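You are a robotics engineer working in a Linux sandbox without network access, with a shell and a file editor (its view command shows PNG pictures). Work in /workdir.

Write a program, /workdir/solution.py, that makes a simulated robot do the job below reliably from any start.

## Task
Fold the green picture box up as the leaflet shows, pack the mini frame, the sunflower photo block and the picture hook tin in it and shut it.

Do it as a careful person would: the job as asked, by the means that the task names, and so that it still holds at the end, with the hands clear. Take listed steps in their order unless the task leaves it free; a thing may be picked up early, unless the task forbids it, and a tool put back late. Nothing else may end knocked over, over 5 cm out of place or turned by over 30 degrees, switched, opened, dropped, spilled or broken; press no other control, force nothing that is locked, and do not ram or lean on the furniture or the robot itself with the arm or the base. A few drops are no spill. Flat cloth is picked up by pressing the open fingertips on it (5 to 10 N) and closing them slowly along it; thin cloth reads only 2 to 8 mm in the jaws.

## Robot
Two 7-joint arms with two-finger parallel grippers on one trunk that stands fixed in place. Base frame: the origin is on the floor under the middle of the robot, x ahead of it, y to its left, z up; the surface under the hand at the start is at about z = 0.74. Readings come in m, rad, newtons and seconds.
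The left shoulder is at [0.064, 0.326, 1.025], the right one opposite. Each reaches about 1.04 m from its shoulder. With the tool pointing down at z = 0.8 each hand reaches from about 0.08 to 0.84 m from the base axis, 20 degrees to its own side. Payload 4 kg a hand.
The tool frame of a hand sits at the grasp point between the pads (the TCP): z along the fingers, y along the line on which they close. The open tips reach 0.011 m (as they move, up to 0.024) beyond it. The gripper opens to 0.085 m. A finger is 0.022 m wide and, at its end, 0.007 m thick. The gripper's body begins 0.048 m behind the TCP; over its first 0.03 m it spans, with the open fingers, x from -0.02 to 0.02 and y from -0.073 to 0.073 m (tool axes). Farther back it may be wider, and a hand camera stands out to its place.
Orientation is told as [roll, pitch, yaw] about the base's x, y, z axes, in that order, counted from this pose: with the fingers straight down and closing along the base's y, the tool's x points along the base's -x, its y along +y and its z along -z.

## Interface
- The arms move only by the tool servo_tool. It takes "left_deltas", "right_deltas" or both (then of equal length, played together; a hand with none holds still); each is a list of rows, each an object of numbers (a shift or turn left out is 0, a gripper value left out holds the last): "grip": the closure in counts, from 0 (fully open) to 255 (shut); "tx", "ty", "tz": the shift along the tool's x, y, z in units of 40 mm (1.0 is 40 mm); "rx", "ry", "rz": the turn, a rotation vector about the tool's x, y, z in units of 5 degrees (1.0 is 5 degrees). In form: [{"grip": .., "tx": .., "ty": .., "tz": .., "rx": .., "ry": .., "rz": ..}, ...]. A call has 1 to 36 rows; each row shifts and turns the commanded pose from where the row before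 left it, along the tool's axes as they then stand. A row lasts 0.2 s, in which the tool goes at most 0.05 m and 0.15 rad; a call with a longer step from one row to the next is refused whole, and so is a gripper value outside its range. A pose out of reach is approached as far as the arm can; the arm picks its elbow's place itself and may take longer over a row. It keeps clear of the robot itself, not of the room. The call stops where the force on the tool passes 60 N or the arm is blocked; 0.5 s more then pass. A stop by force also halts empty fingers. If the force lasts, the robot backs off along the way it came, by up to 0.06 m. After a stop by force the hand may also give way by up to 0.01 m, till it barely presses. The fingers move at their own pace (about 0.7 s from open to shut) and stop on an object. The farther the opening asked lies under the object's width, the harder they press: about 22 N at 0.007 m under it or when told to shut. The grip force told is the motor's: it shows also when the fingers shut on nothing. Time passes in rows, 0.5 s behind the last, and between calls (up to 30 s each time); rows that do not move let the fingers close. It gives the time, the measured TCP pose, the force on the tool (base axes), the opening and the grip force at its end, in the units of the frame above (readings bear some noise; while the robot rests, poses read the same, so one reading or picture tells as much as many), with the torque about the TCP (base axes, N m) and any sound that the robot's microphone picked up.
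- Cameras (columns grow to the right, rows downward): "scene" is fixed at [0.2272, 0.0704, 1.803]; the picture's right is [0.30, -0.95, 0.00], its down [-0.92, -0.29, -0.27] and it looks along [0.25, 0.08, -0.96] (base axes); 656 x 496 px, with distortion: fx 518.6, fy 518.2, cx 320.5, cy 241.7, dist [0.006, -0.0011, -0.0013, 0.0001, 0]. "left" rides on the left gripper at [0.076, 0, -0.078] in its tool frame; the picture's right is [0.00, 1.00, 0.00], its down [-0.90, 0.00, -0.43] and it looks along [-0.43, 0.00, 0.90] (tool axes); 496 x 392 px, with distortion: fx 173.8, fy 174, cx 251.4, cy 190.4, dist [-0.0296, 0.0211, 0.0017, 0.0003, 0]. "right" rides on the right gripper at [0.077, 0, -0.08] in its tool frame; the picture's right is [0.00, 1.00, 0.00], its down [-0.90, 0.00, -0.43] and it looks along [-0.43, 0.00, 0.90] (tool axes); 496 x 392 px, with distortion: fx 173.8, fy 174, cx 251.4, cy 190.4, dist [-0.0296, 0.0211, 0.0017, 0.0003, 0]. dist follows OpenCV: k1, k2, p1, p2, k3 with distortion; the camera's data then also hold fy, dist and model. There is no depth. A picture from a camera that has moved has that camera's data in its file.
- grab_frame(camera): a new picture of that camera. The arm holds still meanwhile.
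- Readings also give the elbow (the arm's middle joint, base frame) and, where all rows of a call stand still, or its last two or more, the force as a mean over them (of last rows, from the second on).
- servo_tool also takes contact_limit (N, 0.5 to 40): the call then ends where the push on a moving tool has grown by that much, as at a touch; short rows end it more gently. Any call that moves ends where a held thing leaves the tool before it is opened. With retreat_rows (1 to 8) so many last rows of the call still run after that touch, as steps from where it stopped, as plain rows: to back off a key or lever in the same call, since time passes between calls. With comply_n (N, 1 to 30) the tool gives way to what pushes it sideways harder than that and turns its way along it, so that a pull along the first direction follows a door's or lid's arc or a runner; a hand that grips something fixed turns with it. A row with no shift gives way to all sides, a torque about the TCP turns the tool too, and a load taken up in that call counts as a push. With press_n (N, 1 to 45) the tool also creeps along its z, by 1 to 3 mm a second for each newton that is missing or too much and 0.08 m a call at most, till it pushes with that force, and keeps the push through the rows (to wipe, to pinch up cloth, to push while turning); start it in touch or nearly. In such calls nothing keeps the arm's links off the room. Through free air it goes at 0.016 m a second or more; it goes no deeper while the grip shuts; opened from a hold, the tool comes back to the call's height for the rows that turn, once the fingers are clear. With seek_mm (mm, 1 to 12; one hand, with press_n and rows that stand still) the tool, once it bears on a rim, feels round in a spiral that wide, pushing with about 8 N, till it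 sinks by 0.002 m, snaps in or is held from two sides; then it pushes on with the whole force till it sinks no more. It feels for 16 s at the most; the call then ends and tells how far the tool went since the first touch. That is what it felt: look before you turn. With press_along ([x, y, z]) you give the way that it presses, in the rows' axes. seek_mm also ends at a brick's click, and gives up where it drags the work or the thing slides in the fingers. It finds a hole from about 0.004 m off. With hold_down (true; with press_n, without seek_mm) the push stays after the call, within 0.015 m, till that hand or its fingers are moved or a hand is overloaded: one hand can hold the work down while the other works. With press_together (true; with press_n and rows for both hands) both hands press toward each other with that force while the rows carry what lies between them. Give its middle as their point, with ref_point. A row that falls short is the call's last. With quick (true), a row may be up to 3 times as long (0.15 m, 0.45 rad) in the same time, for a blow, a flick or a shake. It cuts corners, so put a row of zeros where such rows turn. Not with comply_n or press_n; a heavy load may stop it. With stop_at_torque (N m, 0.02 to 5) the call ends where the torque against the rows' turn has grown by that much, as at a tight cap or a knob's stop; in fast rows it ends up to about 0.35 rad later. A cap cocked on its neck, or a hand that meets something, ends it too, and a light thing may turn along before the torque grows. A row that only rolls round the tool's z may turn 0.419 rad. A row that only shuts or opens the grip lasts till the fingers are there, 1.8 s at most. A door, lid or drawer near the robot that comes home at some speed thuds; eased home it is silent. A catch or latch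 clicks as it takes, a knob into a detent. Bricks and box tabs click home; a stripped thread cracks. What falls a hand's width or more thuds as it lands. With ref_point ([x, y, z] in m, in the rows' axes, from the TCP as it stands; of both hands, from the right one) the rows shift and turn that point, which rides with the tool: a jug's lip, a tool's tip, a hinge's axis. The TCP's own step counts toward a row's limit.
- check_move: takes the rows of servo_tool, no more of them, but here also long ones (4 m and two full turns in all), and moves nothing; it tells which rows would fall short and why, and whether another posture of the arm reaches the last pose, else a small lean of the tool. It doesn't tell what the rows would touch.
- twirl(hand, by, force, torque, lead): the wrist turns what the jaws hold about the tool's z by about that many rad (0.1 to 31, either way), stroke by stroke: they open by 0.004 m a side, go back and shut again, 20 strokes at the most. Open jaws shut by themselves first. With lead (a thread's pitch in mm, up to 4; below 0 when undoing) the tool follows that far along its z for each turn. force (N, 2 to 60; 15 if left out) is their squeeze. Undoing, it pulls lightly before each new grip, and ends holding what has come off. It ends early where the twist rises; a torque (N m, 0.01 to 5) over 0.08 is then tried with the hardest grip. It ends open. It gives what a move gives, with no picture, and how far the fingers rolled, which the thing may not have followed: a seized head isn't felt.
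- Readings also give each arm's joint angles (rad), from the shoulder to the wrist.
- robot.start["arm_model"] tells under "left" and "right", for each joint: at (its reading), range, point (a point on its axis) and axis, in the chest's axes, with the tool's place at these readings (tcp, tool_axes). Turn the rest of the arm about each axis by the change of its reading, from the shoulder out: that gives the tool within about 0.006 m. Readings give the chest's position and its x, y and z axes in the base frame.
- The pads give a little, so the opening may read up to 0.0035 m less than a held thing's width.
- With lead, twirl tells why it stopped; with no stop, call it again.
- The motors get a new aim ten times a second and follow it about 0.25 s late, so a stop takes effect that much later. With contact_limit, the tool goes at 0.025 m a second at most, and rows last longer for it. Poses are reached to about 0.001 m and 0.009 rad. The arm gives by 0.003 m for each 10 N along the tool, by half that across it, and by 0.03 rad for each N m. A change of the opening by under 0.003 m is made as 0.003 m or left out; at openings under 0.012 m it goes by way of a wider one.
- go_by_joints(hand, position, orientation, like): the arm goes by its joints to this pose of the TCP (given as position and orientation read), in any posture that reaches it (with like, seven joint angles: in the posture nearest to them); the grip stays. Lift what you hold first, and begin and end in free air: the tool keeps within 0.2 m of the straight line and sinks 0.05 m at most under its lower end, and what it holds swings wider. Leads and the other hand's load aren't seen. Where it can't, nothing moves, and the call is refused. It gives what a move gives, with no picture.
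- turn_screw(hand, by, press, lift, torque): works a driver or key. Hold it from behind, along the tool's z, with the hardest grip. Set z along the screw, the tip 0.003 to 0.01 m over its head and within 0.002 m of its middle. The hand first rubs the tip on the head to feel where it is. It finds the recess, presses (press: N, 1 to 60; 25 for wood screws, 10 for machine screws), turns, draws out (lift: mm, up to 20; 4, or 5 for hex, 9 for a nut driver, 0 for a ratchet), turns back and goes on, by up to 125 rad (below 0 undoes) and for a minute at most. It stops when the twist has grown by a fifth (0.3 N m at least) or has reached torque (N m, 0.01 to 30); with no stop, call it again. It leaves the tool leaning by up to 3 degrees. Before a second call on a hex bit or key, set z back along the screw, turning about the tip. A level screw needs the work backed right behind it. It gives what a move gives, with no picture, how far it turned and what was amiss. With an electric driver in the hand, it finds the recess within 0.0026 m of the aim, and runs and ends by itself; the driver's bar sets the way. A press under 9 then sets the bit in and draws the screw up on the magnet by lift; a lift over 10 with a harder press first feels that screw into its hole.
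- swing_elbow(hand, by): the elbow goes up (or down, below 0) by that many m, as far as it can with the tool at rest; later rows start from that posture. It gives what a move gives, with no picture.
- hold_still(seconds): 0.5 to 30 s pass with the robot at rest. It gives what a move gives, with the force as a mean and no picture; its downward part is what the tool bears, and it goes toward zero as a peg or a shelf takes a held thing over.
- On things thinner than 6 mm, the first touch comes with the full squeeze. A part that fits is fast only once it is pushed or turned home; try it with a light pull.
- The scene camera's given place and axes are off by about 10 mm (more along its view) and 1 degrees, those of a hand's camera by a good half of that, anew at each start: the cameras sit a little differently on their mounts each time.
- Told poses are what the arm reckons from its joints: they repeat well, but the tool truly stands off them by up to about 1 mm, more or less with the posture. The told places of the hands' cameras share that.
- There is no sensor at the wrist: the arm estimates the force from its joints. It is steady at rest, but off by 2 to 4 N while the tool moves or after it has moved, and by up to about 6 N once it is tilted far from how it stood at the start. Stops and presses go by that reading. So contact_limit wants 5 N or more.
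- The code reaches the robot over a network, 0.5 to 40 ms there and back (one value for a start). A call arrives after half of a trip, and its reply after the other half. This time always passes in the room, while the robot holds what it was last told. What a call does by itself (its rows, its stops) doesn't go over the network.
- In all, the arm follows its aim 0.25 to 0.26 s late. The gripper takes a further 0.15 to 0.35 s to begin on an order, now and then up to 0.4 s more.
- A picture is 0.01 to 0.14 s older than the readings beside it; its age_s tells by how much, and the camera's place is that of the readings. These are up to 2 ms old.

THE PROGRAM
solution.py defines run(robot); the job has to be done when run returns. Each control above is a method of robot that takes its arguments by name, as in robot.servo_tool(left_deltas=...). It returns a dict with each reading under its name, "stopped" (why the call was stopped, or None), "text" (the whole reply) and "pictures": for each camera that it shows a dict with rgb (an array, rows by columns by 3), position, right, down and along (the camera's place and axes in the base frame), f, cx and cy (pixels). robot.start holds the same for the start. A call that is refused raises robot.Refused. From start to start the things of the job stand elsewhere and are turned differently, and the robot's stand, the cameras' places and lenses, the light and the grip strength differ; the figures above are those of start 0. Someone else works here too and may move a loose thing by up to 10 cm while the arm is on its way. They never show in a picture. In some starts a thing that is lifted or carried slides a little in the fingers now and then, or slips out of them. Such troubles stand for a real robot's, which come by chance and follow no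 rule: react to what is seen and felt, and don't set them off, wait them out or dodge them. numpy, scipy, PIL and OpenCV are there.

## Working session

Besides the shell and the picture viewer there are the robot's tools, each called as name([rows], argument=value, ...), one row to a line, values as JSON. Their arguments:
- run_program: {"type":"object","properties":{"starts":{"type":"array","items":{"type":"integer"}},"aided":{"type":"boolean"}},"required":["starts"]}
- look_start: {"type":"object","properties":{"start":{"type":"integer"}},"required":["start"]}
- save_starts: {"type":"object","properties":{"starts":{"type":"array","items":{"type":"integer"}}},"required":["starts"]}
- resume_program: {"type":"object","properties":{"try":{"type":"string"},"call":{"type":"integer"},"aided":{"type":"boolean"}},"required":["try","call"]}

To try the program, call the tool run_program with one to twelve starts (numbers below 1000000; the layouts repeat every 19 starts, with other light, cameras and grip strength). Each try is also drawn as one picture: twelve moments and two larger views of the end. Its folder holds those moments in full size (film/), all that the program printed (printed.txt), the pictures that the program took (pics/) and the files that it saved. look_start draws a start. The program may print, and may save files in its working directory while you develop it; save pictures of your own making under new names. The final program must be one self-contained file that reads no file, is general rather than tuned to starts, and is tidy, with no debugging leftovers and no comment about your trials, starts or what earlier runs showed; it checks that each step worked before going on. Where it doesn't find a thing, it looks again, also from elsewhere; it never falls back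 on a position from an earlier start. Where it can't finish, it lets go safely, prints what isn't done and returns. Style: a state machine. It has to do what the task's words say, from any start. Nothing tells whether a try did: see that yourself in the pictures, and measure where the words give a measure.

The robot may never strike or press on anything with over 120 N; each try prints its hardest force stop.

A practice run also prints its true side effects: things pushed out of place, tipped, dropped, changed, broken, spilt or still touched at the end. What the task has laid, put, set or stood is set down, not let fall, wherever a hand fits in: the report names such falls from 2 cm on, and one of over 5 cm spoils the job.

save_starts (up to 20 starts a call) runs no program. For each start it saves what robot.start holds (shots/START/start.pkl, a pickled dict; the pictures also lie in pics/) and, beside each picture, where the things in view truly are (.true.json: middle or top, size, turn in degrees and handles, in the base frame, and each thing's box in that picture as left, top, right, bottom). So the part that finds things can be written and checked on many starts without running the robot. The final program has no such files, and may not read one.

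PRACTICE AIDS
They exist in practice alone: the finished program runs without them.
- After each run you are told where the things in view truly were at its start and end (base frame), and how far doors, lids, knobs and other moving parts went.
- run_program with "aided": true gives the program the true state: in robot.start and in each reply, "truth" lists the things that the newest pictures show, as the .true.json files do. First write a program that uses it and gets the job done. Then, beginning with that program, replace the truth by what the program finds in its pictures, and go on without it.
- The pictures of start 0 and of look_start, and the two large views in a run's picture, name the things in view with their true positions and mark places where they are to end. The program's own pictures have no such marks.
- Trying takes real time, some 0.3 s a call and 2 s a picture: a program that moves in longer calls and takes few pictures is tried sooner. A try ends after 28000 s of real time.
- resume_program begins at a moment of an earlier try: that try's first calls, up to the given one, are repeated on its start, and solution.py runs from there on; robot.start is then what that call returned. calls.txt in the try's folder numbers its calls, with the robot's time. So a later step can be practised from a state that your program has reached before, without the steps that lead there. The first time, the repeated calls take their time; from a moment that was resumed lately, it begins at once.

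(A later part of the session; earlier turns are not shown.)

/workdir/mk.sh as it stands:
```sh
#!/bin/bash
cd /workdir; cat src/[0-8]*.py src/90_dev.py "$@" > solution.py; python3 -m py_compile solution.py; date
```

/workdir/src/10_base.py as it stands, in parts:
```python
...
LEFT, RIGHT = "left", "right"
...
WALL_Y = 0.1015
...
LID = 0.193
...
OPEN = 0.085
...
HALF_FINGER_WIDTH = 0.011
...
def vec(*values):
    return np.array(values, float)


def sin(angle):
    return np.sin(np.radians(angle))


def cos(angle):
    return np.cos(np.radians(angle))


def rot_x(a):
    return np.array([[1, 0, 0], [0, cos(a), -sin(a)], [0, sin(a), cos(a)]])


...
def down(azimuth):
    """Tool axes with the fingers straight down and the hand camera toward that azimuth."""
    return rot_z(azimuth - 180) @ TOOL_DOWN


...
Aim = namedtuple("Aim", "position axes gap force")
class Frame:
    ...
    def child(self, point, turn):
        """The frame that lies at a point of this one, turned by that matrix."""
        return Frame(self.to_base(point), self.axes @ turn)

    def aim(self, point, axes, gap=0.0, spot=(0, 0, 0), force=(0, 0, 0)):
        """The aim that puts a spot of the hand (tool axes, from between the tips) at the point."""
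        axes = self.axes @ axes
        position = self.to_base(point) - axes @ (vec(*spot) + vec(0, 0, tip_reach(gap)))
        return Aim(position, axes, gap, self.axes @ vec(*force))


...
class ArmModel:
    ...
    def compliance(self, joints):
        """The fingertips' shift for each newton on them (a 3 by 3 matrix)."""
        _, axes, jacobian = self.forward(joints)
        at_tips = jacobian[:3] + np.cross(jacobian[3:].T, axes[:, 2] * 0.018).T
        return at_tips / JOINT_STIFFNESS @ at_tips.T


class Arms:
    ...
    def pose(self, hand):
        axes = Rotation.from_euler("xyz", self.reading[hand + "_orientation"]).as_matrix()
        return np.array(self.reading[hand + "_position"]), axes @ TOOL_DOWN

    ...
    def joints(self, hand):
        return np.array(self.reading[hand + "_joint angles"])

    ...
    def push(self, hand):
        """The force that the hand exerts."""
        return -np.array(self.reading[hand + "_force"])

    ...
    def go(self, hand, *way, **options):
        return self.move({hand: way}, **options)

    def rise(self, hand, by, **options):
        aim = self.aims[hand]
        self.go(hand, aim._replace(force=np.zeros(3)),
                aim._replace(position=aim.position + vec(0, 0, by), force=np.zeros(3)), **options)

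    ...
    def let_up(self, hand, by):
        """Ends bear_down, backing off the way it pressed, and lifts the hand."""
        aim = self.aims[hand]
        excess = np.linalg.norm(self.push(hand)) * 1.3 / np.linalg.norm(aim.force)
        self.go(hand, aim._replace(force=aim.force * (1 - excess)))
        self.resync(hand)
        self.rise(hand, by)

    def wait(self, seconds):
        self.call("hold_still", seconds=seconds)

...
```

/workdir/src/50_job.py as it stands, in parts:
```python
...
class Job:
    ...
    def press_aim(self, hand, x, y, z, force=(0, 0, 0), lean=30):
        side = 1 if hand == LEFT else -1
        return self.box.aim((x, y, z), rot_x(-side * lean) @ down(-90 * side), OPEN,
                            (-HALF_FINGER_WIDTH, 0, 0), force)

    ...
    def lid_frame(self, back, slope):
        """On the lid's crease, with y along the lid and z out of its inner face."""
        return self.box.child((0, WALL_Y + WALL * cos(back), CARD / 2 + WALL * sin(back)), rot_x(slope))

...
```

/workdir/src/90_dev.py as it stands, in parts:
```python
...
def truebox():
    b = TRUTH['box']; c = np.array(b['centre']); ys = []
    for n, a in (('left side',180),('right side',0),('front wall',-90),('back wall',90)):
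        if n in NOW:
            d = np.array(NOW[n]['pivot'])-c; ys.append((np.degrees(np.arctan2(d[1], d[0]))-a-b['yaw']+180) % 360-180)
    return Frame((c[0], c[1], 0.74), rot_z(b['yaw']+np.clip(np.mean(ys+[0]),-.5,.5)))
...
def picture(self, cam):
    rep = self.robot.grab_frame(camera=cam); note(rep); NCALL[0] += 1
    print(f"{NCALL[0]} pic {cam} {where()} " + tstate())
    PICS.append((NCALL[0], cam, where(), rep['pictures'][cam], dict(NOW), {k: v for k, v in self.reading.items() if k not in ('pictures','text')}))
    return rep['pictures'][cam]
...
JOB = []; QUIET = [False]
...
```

```bash
cd /workdir && cat >> src/90_dev.py <<'E'
def reload_hold(a, h):
    F = a.push(h); p, ax = a.pose(h); a.aims[h] = Aim(p, ax, OPEN, F*0.6); a.commanded[h] = (p + a.models[h].compliance(a.joints(h))@F*0.6, ax)
E
cat > dev/x.py <<'E'
def experiment(robot):
    j = Job(robot); JOB.append(j); a = j.arms; j.box = box = truebox()
    def at(back, slope, f, gap=0.0, lift=0):
        flap = j.lid_frame(back, slope).child((0, LID, 0), rot_x(f - 90))
        return flap.aim((0, 0, 0.02 + lift), down(0), gap)
    a.go(LEFT, at(35, 68, 22, OPEN, 0.06), at(35, 68, 22, OPEN, -0.003), *[at(35, 68, 22, 0.04)] * 2, *[at(35, 68, 22)] * 4)
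    a.go(LEFT, *(at(30, 56, f) for f in range(35, 101, 5)))
    a.wait(6)
    a.go(LEFT, *(at(35, 68, f) for f in (80, 70, 58)), *[at(35, 68, 58, 0.02)] * 3, at(35, 68, 58, 0.02, 0.045))
    a.rise(LEFT, 0.04)
    a.picture('left')
    reload_hold(a, RIGHT)
    a.let_up(RIGHT, 0.07)
    j.box = box = truebox()
    a.go(RIGHT, j.press_aim(RIGHT, 0, -0.135, 0.075), j.press_aim(RIGHT, 0, -0.135, 0.02), j.press_aim(RIGHT, 0, -0.1235, 0.02))
    def lean(y, z, l):
        return box.aim((0, WALL_Y + y, z), rot_x(-l) @ down(90), OPEN, (-HALF_FINGER_WIDTH, 0, 0))
    a.go(LEFT, lean(0.1, 0.3, 0), lean(0.21, 0.28, 0), lean(0.21, 0.06, 0), lean(0.14, 0.04, 10), lean(0.06, 0.018, 25))
    for y, z in ((0.03, 0.025), (0.015, 0.035), (0.002, 0.04)): a.go(LEFT, lean(y, z, 25), step=0.008)
    a.picture('right')
    for y, z in ((0.002, 0.056), (-0.002, 0.066), (-0.008, 0.068), (-0.014, 0.068), (-0.02, 0.068), (-0.03, 0.068)): a.go(LEFT, lean(y, z, 10 if y > -0.01 else 0), step=0.005)
    a.picture('right')
    for y, z in ((-0.05, 0.075), (-0.09, 0.088)): a.go(LEFT, lean(y, z, 0), step=0.008)
    a.picture('right'); a.picture('left')
E
./mk.sh dev/x.py
```

```text
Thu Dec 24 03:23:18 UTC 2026
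```

resume_program(try="033_start0", call=134, aided=true)

```text
start 0: the program ran to its end; ended at 417 s after 23 calls; force stops 0; side effects: picture box front is still touched; picture box back is still touched; picture: runs/035_start0/film.png
truly, at the start (base frame, m): green picture box middle [0.552, 0.218, 0.741], turned -10.0 degrees; mini frame middle [0.479, -0.131, 0.748], turned -62.0 degrees; green picture box inside top [0.553, 0.22, 0.743], turned -10.0 degrees; sunflower photo block middle [0.664, -0.159, 0.748], turned -14.0 degrees; picture hook tin middle [0.409, -0.04, 0.748], turned -66.0 degrees; green picture box left side middle [0.431, 0.24, 0.741], turned to 0.0 degrees (shut 90.0, open 0.0); green picture box left back ear middle [0.454, 0.366, 0.741], turned to 0.0 degrees (shut 90.0, open 0.0); green picture box back wall middle [0.575, 0.344, 0.741], turned to -0.0 degrees (shut 90.0, open 0.0); green picture box left front ear middle [0.408, 0.115, 0.741], turned to -0.0 degrees (shut 90.0, open 0.0); green picture box front wall middle [0.529, 0.092, 0.741], turned to -0.0 degrees (shut 90.0, open 0.0); green picture box wall top middle [0.524, 0.062, 0.741], turned to -0.0 degrees (shut 90.0, open 0.0); green picture box right side middle [0.673, 0.196, 0.741], turned to 0.0 degrees (shut 90.0, open 0.0); green picture box left lid wing middle [0.487, 0.489, 0.741], turned to 0.0 degrees (shut 90.0, open 0.0); green picture box inner wall middle [0.518, 0.033, 0.741], turned to 0.0 degrees (shut 90.0, open 0.0); green picture box right back ear middle [0.696, 0.321, 0.741], turned to 0.0 degrees (shut 90.0, open 0.0); green picture box lid middle [0.598, 0.465, 0.741], turned to 0.0 degrees (shut 90.0, open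 0.0)
truly, at the end (base frame, m): green picture box middle [0.542, 0.114, 0.772], turned -5.0 degrees; mini frame middle [0.479, -0.131, 0.748], turned -62.0 degrees; green picture box inside top [0.542, 0.115, 0.774], turned -5.0 degrees; sunflower photo block middle [0.664, -0.159, 0.748], turned -14.0 degrees; picture hook tin middle [0.397, -0.093, 0.748], turned -65.0 degrees; green picture box front wall middle [0.533, 0.009, 0.767], turned to 90.2 degrees (shut 90.0, open 0.0); green picture box inner wall middle [0.534, 0.016, 0.77], turned to 99.4 degrees (shut 90.0, open 0.0); green picture box back wall middle [0.549, 0.202, 0.828], turned to 90.8 degrees (shut 90.0, open 0.0); green picture box wall top middle [0.533, 0.005, 0.794], turned to 79.7 degrees (shut 90.0, open 0.0); green picture box right back ear middle [0.617, 0.188, 0.826], turned to 100.6 degrees (shut 90.0, open 0.0); green picture box left back ear middle [0.48, 0.197, 0.825], turned to 105.7 degrees (shut 90.0, open 0.0); green picture box lid middle [0.542, 0.113, 0.905], turned to 39.3 degrees (shut 90.0, open 0.0); green picture box left side middle [0.445, 0.114, 0.797], turned to 88.6 degrees (shut 90.0, open 0.0); green picture box right lid wing middle [0.635, 0.091, 0.889], turned to 82.6 degrees (shut 90.0, open 0.0); green picture box right side middle [0.638, 0.098, 0.797], turned to 88.7 degrees (shut 90.0, open 0.0); green picture box left lid wing middle [0.445, 0.106, 0.889], turned to 78.9 degrees (shut 90.0, open 0.0)
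truly, parts that move: green picture box left side turns from 90 (shut) to 0 (open) degrees: 0 at the start, 0 to 88.7 on the way, 88.6 at the end; green picture box left back ear turns from 90 (shut) to 0 (open) degrees: 0 at the start, 0 to 119.9 on the way, 105.7 at the end; green picture box back wall turns from 90 (shut) to 0 (open) degrees: -0 at the start, -0 to 91.4 on the way, 90.8 at the end; green picture box left front ear turns from 90 (shut) to 0 (open) degrees: -0 at the start, -0 to 89.6 on the way, 89.6 at the end; green picture box front wall turns from 90 (shut) to 0 (open) degrees: -0 at the start, -0 to 90.5 on the way, 90.2 at the end; green picture box wall top turns from 90 (shut) to 0 (open) degrees: -0 at the start, -0 to 79.7 on the way, 79.7 at the end; green picture box right side turns from 90 (shut) to 0 (open) degrees: 0 at the start, 0 to 88.7 on the way, 88.7 at the end; green picture box left lid wing turns from 90 (shut) to 0 (open) degrees: 0 at the start, 0 to 135.2 on the way, 78.9 at the end
1 376s experiment:580 box=0.540,0.131,0.741,-5,0 Ls=89 Rs=89 LF=90 LB=101 RB=87 fw=90 wt=80 iw=99 bw=36 lid=32 fl=21 |l 0.6,216.9,229.9 F3,1,-0 g3.1
2 379s experiment:581 lid=27 Lw=80 Rw=83 fl=99 |l 1.1,236.9,196.4 F5,1,-3 g3.1
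3 386s wait:297 box=0.540,0.130,0.741,-5,0 
4 389s experiment:583 lid=31 fl=57 |l 0.8,180.6,262.4 F2,1,1 g19.9
5 391s experiment:584  |l 0.1,179.9,302.1 F-0,0,-0 g19.9
6 pic left experiment:585 
7 393s let_up:292 box=0.542,0.133,0.741,-5,0  |r 3.6,-4.2,13.7 F-2,-0,0 g85.0
8 395s let_up:294  |r 3.3,-4.4,82.5 F-2,-0,1 g85.0
9 397s experiment:589  |r 0.0,-114.1,24.0 F-2,-1,0 g85.0
10 403s experiment:592 box=0.542,0.132,0.741,-5,0 bw=40 lid=37 |l 0.7,173.7,11.5 F1,-2,1 g85.0
11 406s experiment:593 bw=49 lid=43 |l 1.1,143.2,19.1 F2,-1,2 g85.0
12 407s experiment:593 box=0.542,0.132,0.742,-5,0 bw=64 lid=40 |l 1.2,128.9,29.6 F2,-2,3 g85.0
13 408s experiment:593 box=0.541,0.131,0.742,-5,0 RB=89 bw=82 |l 1.5,117.7,33.6 F-1,-4,0 g85.0
14 pic right experiment:594 
15 409s experiment:595 box=0.542,0.133,0.750,-5,5  |l 1.2,115.5,52.6 F-1,-3,-0 g85.0
16 410s experiment:595 box=0.542,0.134,0.755,-5,7 bw=85 |l 1.4,111.9,62.0 F2,-3,-0 g85.0
17 411s experiment:595 box=0.542,0.134,0.756,-5,8 RB=90 bw=90 |l 1.2,106.6,64.9 F1,-8,-1 g85.0
18 412s experiment:595 box=0.542,0.130,0.757,-5,9 fw=90 |l 2.0,107.7,67.7 F2,-8,-2 g85.0
19 413s experiment:595 box=0.542,0.128,0.757,-5,9 RB=93 |l 1.9,107.4,67.8 F1,-15,-3 g85.0
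20 414s experiment:595 box=0.542,0.125,0.758,-5,9 LB=104 RB=103 |l 1.6,105.9,69.4 F2,-21,-5 g85.0
21 pic right experiment:596 
22 415s experiment:597 box=0.543,0.118,0.762,-5,12 LB=120 RB=119 bw=91 lid=39 |l 1.7,102.9,78.6 F2,-34,-9 g85.4
23 417s experiment:597 box=0.542,0.114,0.772,-5,18 LB=106 RB=101 |l 1.4,97.8,98.5 F1,-3,-1 g85.0
   >> stops so far: 1  
   >> stopped in row 6 (left hand): the arm was blocked (hand on something outside); the commanded pose is now the measured one [0.812, 0.822, 0.89, 1.58, -0.576, 1.049, -1.288] 
FAILED stopped in row 6 (left hand): the arm was blocked (hand on something outside); the commanded pose is now the measured one
```

```bash
cd /workdir && cat > dev/x.py <<'E'
def experiment(robot):
    j = Job(robot); JOB.append(j); a = j.arms; j.box = box = truebox()
    def closer(ky, kz, dy, dz, lean=25, f=(0, 0)):
        across = vec(np.sqrt(OPEN ** 2 - dy ** 2 - dz ** 2), dy, dz) / OPEN
        along = vec(0, -sin(lean), -cos(lean)); along -= across * (along @ across); along /= np.linalg.norm(along)
        axes = np.array([np.cross(across, along), across, along]).T
        return box.aim((-0.0425, WALL_Y + ky, kz), axes, OPEN, (-HALF_FINGER_WIDTH, -OPEN / 2, 0), (0, *f))
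    def lid(l, s=0.055):
        return closer(0.002, 0.04, -s * sin(l) - 0.002 + 0.005, 0.0145 + s * cos(l) + 0.002)
    print(closer(0.002, 0.04, 0, 0), a.aims[LEFT])
    a.go(LEFT, *(closer(0.002, 0.04, -0.01 * t, 0.05 * t) for t in np.linspace(0, 1, 6)))
    for l in (25, 35, 45, 55, 65, 72): a.go(LEFT, lid(l))
    a.picture('right'); a.picture('left'); a.picture('scene')
E
./mk.sh dev/x.py
```

```text
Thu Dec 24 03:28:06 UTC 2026
```

resume_program(try="035_start0", call=147, aided=true)

```text
start 0: the program ran to its end; ended at 415 s after 10 calls; force stops 0; side effects: picture box front is still touched; picture box back is still touched; picture: runs/036_start0/film.png
truly, at the start (base frame, m): green picture box middle [0.552, 0.218, 0.741], turned -10.0 degrees; mini frame middle [0.479, -0.131, 0.748], turned -62.0 degrees; green picture box inside top [0.553, 0.22, 0.743], turned -10.0 degrees; sunflower photo block middle [0.664, -0.159, 0.748], turned -14.0 degrees; picture hook tin middle [0.409, -0.04, 0.748], turned -66.0 degrees; green picture box left side middle [0.431, 0.24, 0.741], turned to 0.0 degrees (shut 90.0, open 0.0); green picture box left back ear middle [0.454, 0.366, 0.741], turned to 0.0 degrees (shut 90.0, open 0.0); green picture box back wall middle [0.575, 0.344, 0.741], turned to -0.0 degrees (shut 90.0, open 0.0); green picture box left front ear middle [0.408, 0.115, 0.741], turned to -0.0 degrees (shut 90.0, open 0.0); green picture box front wall middle [0.529, 0.092, 0.741], turned to -0.0 degrees (shut 90.0, open 0.0); green picture box wall top middle [0.524, 0.062, 0.741], turned to -0.0 degrees (shut 90.0, open 0.0); green picture box right side middle [0.673, 0.196, 0.741], turned to 0.0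 degrees (shut 90.0, open 0.0); green picture box left lid wing middle [0.487, 0.489, 0.741], turned to 0.0 degrees (shut 90.0, open 0.0); green picture box inner wall middle [0.518, 0.033, 0.741], turned to 0.0 degrees (shut 90.0, open 0.0); green picture box right back ear middle [0.696, 0.321, 0.741], turned to 0.0 degrees (shut 90.0, open 0.0); green picture box lid middle [0.598, 0.465, 0.741], turned to 0.0 degrees (shut 90.0, open 0.0)
truly, at the end (base frame, m): green picture box middle [0.524, 0.126, 0.763], turned -1.0 degrees; mini frame middle [0.479, -0.131, 0.748], turned -62.0 degrees; green picture box inside top [0.524, 0.127, 0.765], turned -1.0 degrees; sunflower photo block middle [0.664, -0.159, 0.748], turned -14.0 degrees; picture hook tin middle [0.397, -0.093, 0.748], turned -65.0 degrees; green picture box front wall middle [0.522, 0.021, 0.767], turned to 90.5 degrees (shut 90.0, open 0.0); green picture box inner wall middle [0.523, 0.028, 0.77], turned to 99.4 degrees (shut 90.0, open 0.0); green picture box wall top middle [0.522, 0.019, 0.795], turned to 79.7 degrees (shut 90.0, open 0.0); green picture box back wall middle [0.526, 0.219, 0.811], turned to 91.4 degrees (shut 90.0, open 0.0); green picture box right back ear middle [0.597, 0.202, 0.808], turned to 116.7 degrees (shut 90.0, open 0.0); green picture box lid middle [0.524, 0.136, 0.895], turned to 38.7 degrees (shut 90.0, open 0.0); green picture box right side middle [0.621, 0.119, 0.789], turned to 88.6 degrees (shut 90.0, open 0.0); green picture box left side middle [0.427, 0.122, 0.789], turned to 88.7 degrees (shut 90.0, open 0.0); green picture box right lid wing middle [0.619, 0.119, 0.881], turned to 82.6 degrees (shut 90.0, open 0.0); green picture box lid flap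 middle [0.523, 0.039, 0.947], turned to 56.7 degrees (shut 90.0, open 0.0); green picture box left lid wing middle [0.428, 0.122, 0.881], turned to 79.4 degrees (shut 90.0, open 0.0)
truly, parts that move: green picture box left side turns from 90 (shut) to 0 (open) degrees: 0 at the start, 0 to 88.7 on the way, 88.7 at the end; green picture box left back ear turns from 90 (shut) to 0 (open) degrees: 0 at the start, 0 to 118.2 on the way, 118.2 at the end; green picture box back wall turns from 90 (shut) to 0 (open) degrees: -0 at the start, -0 to 91.4 on the way, 91.4 at the end; green picture box left front ear turns from 90 (shut) to 0 (open) degrees: -0 at the start, -0 to 90.8 on the way, 90.8 at the end; green picture box front wall turns from 90 (shut) to 0 (open) degrees: -0 at the start, -0 to 90.5 on the way, 90.5 at the end; green picture box wall top turns from 90 (shut) to 0 (open) degrees: -0 at the start, -0 to 79.7 on the way, 79.7 at the end; green picture box right side turns from 90 (shut) to 0 (open) degrees: 0 at the start, 0 to 88.7 on the way, 88.6 at the end; green picture box left lid wing turns from 90 (shut) to 0 (open) degrees: 0 at the start, 0 to 79.8 on the way, 79.4 at the end
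Aim(position=array([0.5519, 0.2487, 0.7855]), axes=array([[ 0.0834,  0.9958, -0.0389],
       [ 0.9025, -0.092 , -0.4208],
       [-0.4226,  0.    , -0.9063]]), gap=0.085, force=array([0., 0., 0.])) Aim(position=array([0.5538, 0.2528, 0.7836]), axes=array([[ 0.0827,  0.9958, -0.0402],
       [ 0.9039, -0.0919, -0.4177],
       [-0.4196, -0.0018, -0.9077]]), gap=0.085, force=array([0., 0., 0.]))
1 410s experiment:585 box=0.533,0.137,0.770,-2,16 Ls=89 Rs=89 LF=90 LB=101 RB=90 fw=90 wt=80 iw=99 bw=90 lid=40 Rw=83 |l 13.3,103.9,62.2 F-0,-5,-1 g85.0
2 411s experiment:586 box=0.522,0.136,0.780,3,22 LF=91 RB=91 lid=38 |l 26.6,100.3,72.5 F-2,-11,-5 g85.0
3 412s experiment:586 box=0.524,0.132,0.778,1,21 RB=100 |l 25.4,105.1,72.4 F-4,-15,-8 g85.4
4 412s experiment:586 box=0.524,0.130,0.775,0,19 LB=106 RB=105 lid=39 |l 27.2,107.0,70.6 F-7,-19,-10 g86.6
5 413s experiment:586 box=0.522,0.129,0.769,1,16 LB=111 RB=111 |l 31.6,105.7,66.5 F-8,-20,-8 g83.9
6 414s experiment:586 box=0.523,0.127,0.766,0,14 LB=115 RB=114 |l 31.0,108.2,63.4 F-10,-22,-8 g83.1
7 415s experiment:586 box=0.524,0.126,0.763,-1,12 LB=118 RB=116 bw=91 |l 29.9,110.6,59.8 F-9,-23,-8 g82.7
8 pic right experiment:587 fl=57
9 pic left experiment:587 
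10 pic scene experiment:587 Lw=79
```

```bash
cd /workdir && ls && cat src/10_base.py
```

```text
__pycache__
dev
last.sh
mk.sh
pics
runs
shots
solution.py
src
start0
tmp
"""Fold the green picture box, pack the three things in it and shut it."""
import re
from collections import namedtuple

import cv2
import numpy as np
from scipy.optimize import least_squares
from scipy.spatial.transform import Rotation

LEFT, RIGHT = "left", "right"
HANDS = (LEFT, RIGHT)

# The box's frame lies on the table under the middle of its floor: x runs from the near side
# to the far side, y from the front wall to the back wall. Lengths in m, angles in degrees.
CARD = 0.003
SIDE_X = 0.0965
WALL_Y = 0.1015
EAR_Y = 0.0982
WALL = 0.053
EAR = 0.0585
WALL_TOP = 0.007
INNER_WALL = 0.052
LID = 0.193
WING_X = 0.092
WING = 0.044
FLAP = 0.045

OPEN = 0.085
FINGER = 0.007
HALF_FINGER_WIDTH = 0.011
TOOL_DOWN = np.diag([-1.0, 1.0, -1.0])
JOINT_STIFFNESS = np.array([750.0, 640.0, 800.0, 950.0, 700.0, 700.0, 700.0])
LONGEST_LEAD = 0.031


# ---------------------------------------------------------------- geometry

def vec(*values):
    return np.array(values, float)


def sin(angle):
    return np.sin(np.radians(angle))


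def cos(angle):
    return np.cos(np.radians(angle))


def rot_x(a):
    return np.array([[1, 0, 0], [0, cos(a), -sin(a)], [0, sin(a), cos(a)]])


def rot_y(a):
    return np.array([[cos(a), 0, sin(a)], [0, 1, 0], [-sin(a), 0, cos(a)]])


def rot_z(a):
    return np.array([[cos(a), -sin(a), 0], [sin(a), cos(a), 0], [0, 0, 1]])


def ramp(value, start, end):
    """0 before start, 1 behind end, linear between."""
    return float(np.clip((value - start) / (end - start), 0, 1))


def down(azimuth):
    """Tool axes with the fingers straight down and the hand camera toward that azimuth."""
    return rot_z(azimuth - 180) @ TOOL_DOWN


def tip_reach(gap):
    """How far the fingertips stand beyond the TCP at this opening."""
    return np.sqrt(0.0575 ** 2 - (min(max(gap, 0), OPEN) / 2 - 0.0057) ** 2) - 0.033


# A TCP pose in the base frame, with the opening and the force that the tips are to exert.
Aim = namedtuple("Aim", "position axes gap force")


class Frame:
    """A place and three axes in the base frame."""

    def __init__(self, origin, axes):
        self.origin, self.axes = vec(*origin), axes

    @property
    def yaw(self):
        return np.degrees(np.arctan2(self.axes[1, 0], self.axes[0, 0]))

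    def to_base(self, points):
        return self.origin + np.asarray(points, float) @ self.axes.T

    def to_local(self, points):
        return (np.asarray(points, float) - self.origin) @ self.axes

    def child(self, point, turn):
        """The frame that lies at a point of this one, turned by that matrix."""
        return Frame(self.to_base(point), self.axes @ turn)

    def aim(self, point, axes, gap=0.0, spot=(0, 0, 0), force=(0, 0, 0)):
        """The aim that puts a spot of the hand (tool axes, from between the tips) at the point."""
        axes = self.axes @ axes
        position = self.to_base(point) - axes @ (vec(*spot) + vec(0, 0, tip_reach(gap)))
        return Aim(position, axes, gap, self.axes @ vec(*force))


class StepFailed(Exception):
    """A step did not come out as it should."""


# ---------------------------------------------------------------- arms

class ArmModel:
    """Kinematics of one arm, and how it gives under a load."""

    def __init__(self, model, chest):
        self.zero = np.array(model["at"])
        self.low, self.high = np.array(model["range"]).T
        self.points = np.array(model["point"]) + chest
        axes = np.array(model["axis"])
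        self.joint_axes = axes / np.linalg.norm(axes, axis=1, keepdims=True)
        self.tcp = np.array(model["tcp"]) + chest
        self.tool_axes = np.array(model["tool_axes"]).T

    def forward(self, joints):
        """The TCP's position, its axes and its Jacobian."""
        turn, shift = np.eye(3), np.zeros(3)
        points, axes = [], []
        steps = Rotation.from_rotvec(self.joint_axes * (joints - self.zero)[:, None]).as_matrix()
        for axis, point, step in zip(self.joint_axes, self.points, steps):
            points.append(turn @ point + shift)
            axes.append(turn @ axis)
            shift = shift + turn @ (point - step @ point)
            turn = turn @ step
        tcp = turn @ self.tcp + shift
        jacobian = np.vstack([np.cross(axes, tcp - np.array(points)).T, np.array(axes).T])
        return tcp, turn @ self.tool_axes, jacobian

    def posture(self, aim):
        """Joint angles that reach the aim with the elbow up."""
        reach = aim.position - self.points[0]
        heading = np.arctan2(reach[1], reach[0]) * self.joint_axes[0][2]
        weights = vec(1, 1, 1, 0.3, 0.3, 0.3)
        found = []
        for wrist in (-2.0, 0.0, 2.0):
            joints = vec(heading, 0.5, 0, 1.6, 0, 1.0, wrist)
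            for _ in range(40):
                tcp, axes, jacobian = self.forward(joints)
                turn = Rotation.from_matrix(aim.axes @ axes.T).as_rotvec()
                error = weights * np.r_[aim.position - tcp, turn]
                jacobian = weights[:, None] * jacobian
                jacobian[:, 2] = 0
                step = jacobian.T @ np.linalg.solve(jacobian @ jacobian.T + 1e-4 * np.eye(6), error)
                joints = np.clip(joints + step / max(1, np.abs(step).max() / 0.4), self.low, self.high)
            found.append((np.linalg.norm(error), tuple(joints)))
        return np.array(min(found)[1])

    def compliance(self, joints):
        """The fingertips' shift for each newton on them (a 3 by 3 matrix)."""
        _, axes, jacobian = self.forward(joints)
        at_tips = jacobian[:3] + np.cross(jacobian[3:].T, axes[:, 2] * 0.018).T
        return at_tips / JOINT_STIFFNESS @ at_tips.T


class Arms:
    """Moves the two hands through aims and keeps the newest readings."""

    def __init__(self, robot):
        self.robot = robot
        self.reading = robot.start
        chest = np.array(robot.start["chest position"])
        self.models = {hand: ArmModel(robot.start["arm_model"][hand], chest) for hand in HANDS}
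        self.aims, self.commanded = {}, {}
        for hand in HANDS:
            self.resync(hand, self.gap(hand))

    def pose(self, hand):
        axes = Rotation.from_euler("xyz", self.reading[hand + "_orientation"]).as_matrix()
        return np.array(self.reading[hand + "_position"]), axes @ TOOL_DOWN

    def gap(self, hand):
        return self.reading[hand + "_finger_gap"]

    def joints(self, hand):
        return np.array(self.reading[hand + "_joint angles"])

    def spot(self, hand, spot=(0, 0, 0)):
        """Where a spot of the hand (tool axes, from between the tips) is."""
        position, axes = self.pose(hand)
        return position + axes @ (vec(*spot) + vec(0, 0, tip_reach(self.gap(hand))))

    def push(self, hand):
        """The force that the hand exerts."""
        return -np.array(self.reading[hand + "_force"])

    def resync(self, hand, gap=None):
        """Takes the measured pose as the commanded one, as after a stop."""
        self.commanded[hand] = self.pose(hand)
        gap = self.aims[hand].gap if gap is None else gap
        self.aims[hand] = Aim(*self.commanded[hand], gap, np.zeros(3))

    def call(self, tool, **arguments):
        self.reading = getattr(self.robot, tool)(**arguments)
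        return self.reading

    def picture(self, camera):
        return self.robot.grab_frame(camera=camera)["pictures"][camera]

    def _fill_in(self, hand, way, step, turn):
        """The way, cut into aims that lie one row apart."""
        aims, start = [], self.aims[hand]
        for end in way:
            twist = Rotation.from_matrix(start.axes.T @ end.axes).as_rotvec()
            rows = int(np.ceil(max(np.linalg.norm(end.position - start.position) / step,
                                   np.linalg.norm(twist) / np.radians(turn),
                                   np.linalg.norm(end.force - start.force) / 8.0, 0.5)))
            for part in np.arange(1, rows + 1) / rows:
                aims.append(Aim(start.position + part * (end.position - start.position),
                                start.axes @ Rotation.from_rotvec(part * twist).as_matrix(),
                                end.gap, start.force + part * (end.force - start.force)))
            start = end
        return aims

    def _rows(self, hand, aims):
        give = self.models[hand].compliance(self.joints(hand))
        position, axes = self.commanded[hand]
        rows = []
        for aim in aims:
            lead = give @ aim.force
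            goal = aim.position + lead / max(1, np.linalg.norm(lead) / LONGEST_LEAD)
            shift = axes.T @ (goal - position) / 0.04
            turn = Rotation.from_matrix(axes.T @ aim.axes).as_rotvec(degrees=True) / 5
            grip = np.clip(255 * (1 - aim.gap / OPEN), 0, 255)
            values = map(float, (*shift, *turn, grip))
            rows.append(dict(zip(("tx", "ty", "tz", "rx", "ry", "rz", "grip"), values)))
            position, axes = goal, aim.axes
        return rows, (position, axes)

    def move(self, ways, step=0.035, turn=7.5, **options):
        """Plays each hand's way of aims. Tells whether a contact_limit ended it early."""
        while any(ways.values()):
            paths = {hand: self._fill_in(hand, way, step, turn) for hand, way in ways.items() if way}
            length = min(36, max(map(len, paths.values())))
            arguments, ends = dict(options), {}
            for hand, path in paths.items():
                aims = (path + path[-1:] * length)[:length]
                arguments[hand + "_deltas"], commanded = self._rows(hand, aims)
                ends[hand] = aims[-1], commanded
            reply = self.call("servo_tool", **arguments)
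            stopped = reply["stopped"]
            short = [hand for hand in paths if hand + " hand out of reach" in reply["text"]]
            for hand in paths:
                self.aims[hand], self.commanded[hand] = ends[hand]
                if stopped or hand in short:
                    self.resync(hand)
            if short:
                raise StepFailed(f"the {short[0]} hand does not reach")
            if stopped and "left the tool" in stopped:
                length = int(re.search(r"row (\d+)", stopped).group(1)) - 1
            elif stopped and "contact_limit" in options:
                return True
            elif stopped:
                raise StepFailed(stopped)
            ways = {hand: path[length:] for hand, path in paths.items()}
        return False

    def go(self, hand, *way, **options):
        return self.move({hand: way}, **options)

    def rise(self, hand, by, **options):
        aim = self.aims[hand]
        self.go(hand, aim._replace(force=np.zeros(3)),
                aim._replace(position=aim.position + vec(0, 0, by), force=np.zeros(3)), **options)

    def bear_down(self, hand, aim):
        """Comes down on the aim, builds up its force and keeps it."""
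        idle = self.push(hand)
        part = aim.force * min(1, 20 / np.linalg.norm(aim.force))
        self.go(hand, aim._replace(force=np.zeros(3)), aim._replace(force=part), step=0.005)
        part = part + np.clip(part - (self.push(hand) - idle), -6, 6)
        lead = self.models[hand].compliance(self.joints(hand)) @ part
        along = lead / np.linalg.norm(lead)
        self.go(hand, aim._replace(force=part))
        self.go(hand, *[self.aims[hand]] * 3, press_n=min(float(aim.force @ along), 45.0),
                hold_down=True, press_along=(aim.axes.T @ along).tolist())

    def let_up(self, hand, by):
        """Ends bear_down, backing off the way it pressed, and lifts the hand."""
        aim = self.aims[hand]
        excess = np.linalg.norm(self.push(hand)) * 1.3 / np.linalg.norm(aim.force)
        self.go(hand, aim._replace(force=aim.force * (1 - excess)))
        self.resync(hand)
        self.rise(hand, by)

    def wait(self, seconds):
        self.call("hold_still", seconds=seconds)

    def go_by_joints(self, hand, aim):
        """Goes to the aim and ends with the elbow up."""
        orientation = Rotation.from_matrix(aim.axes @ TOOL_DOWN.T).as_euler("xyz")
        reply = self.call("go_by_joints", hand=hand, position=aim.position.tolist(),
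                          orientation=orientation.tolist(),
                          like=self.models[hand].posture(aim).tolist())
        self.resync(hand)
        if reply["stopped"]:
            raise StepFailed(reply["stopped"])
```

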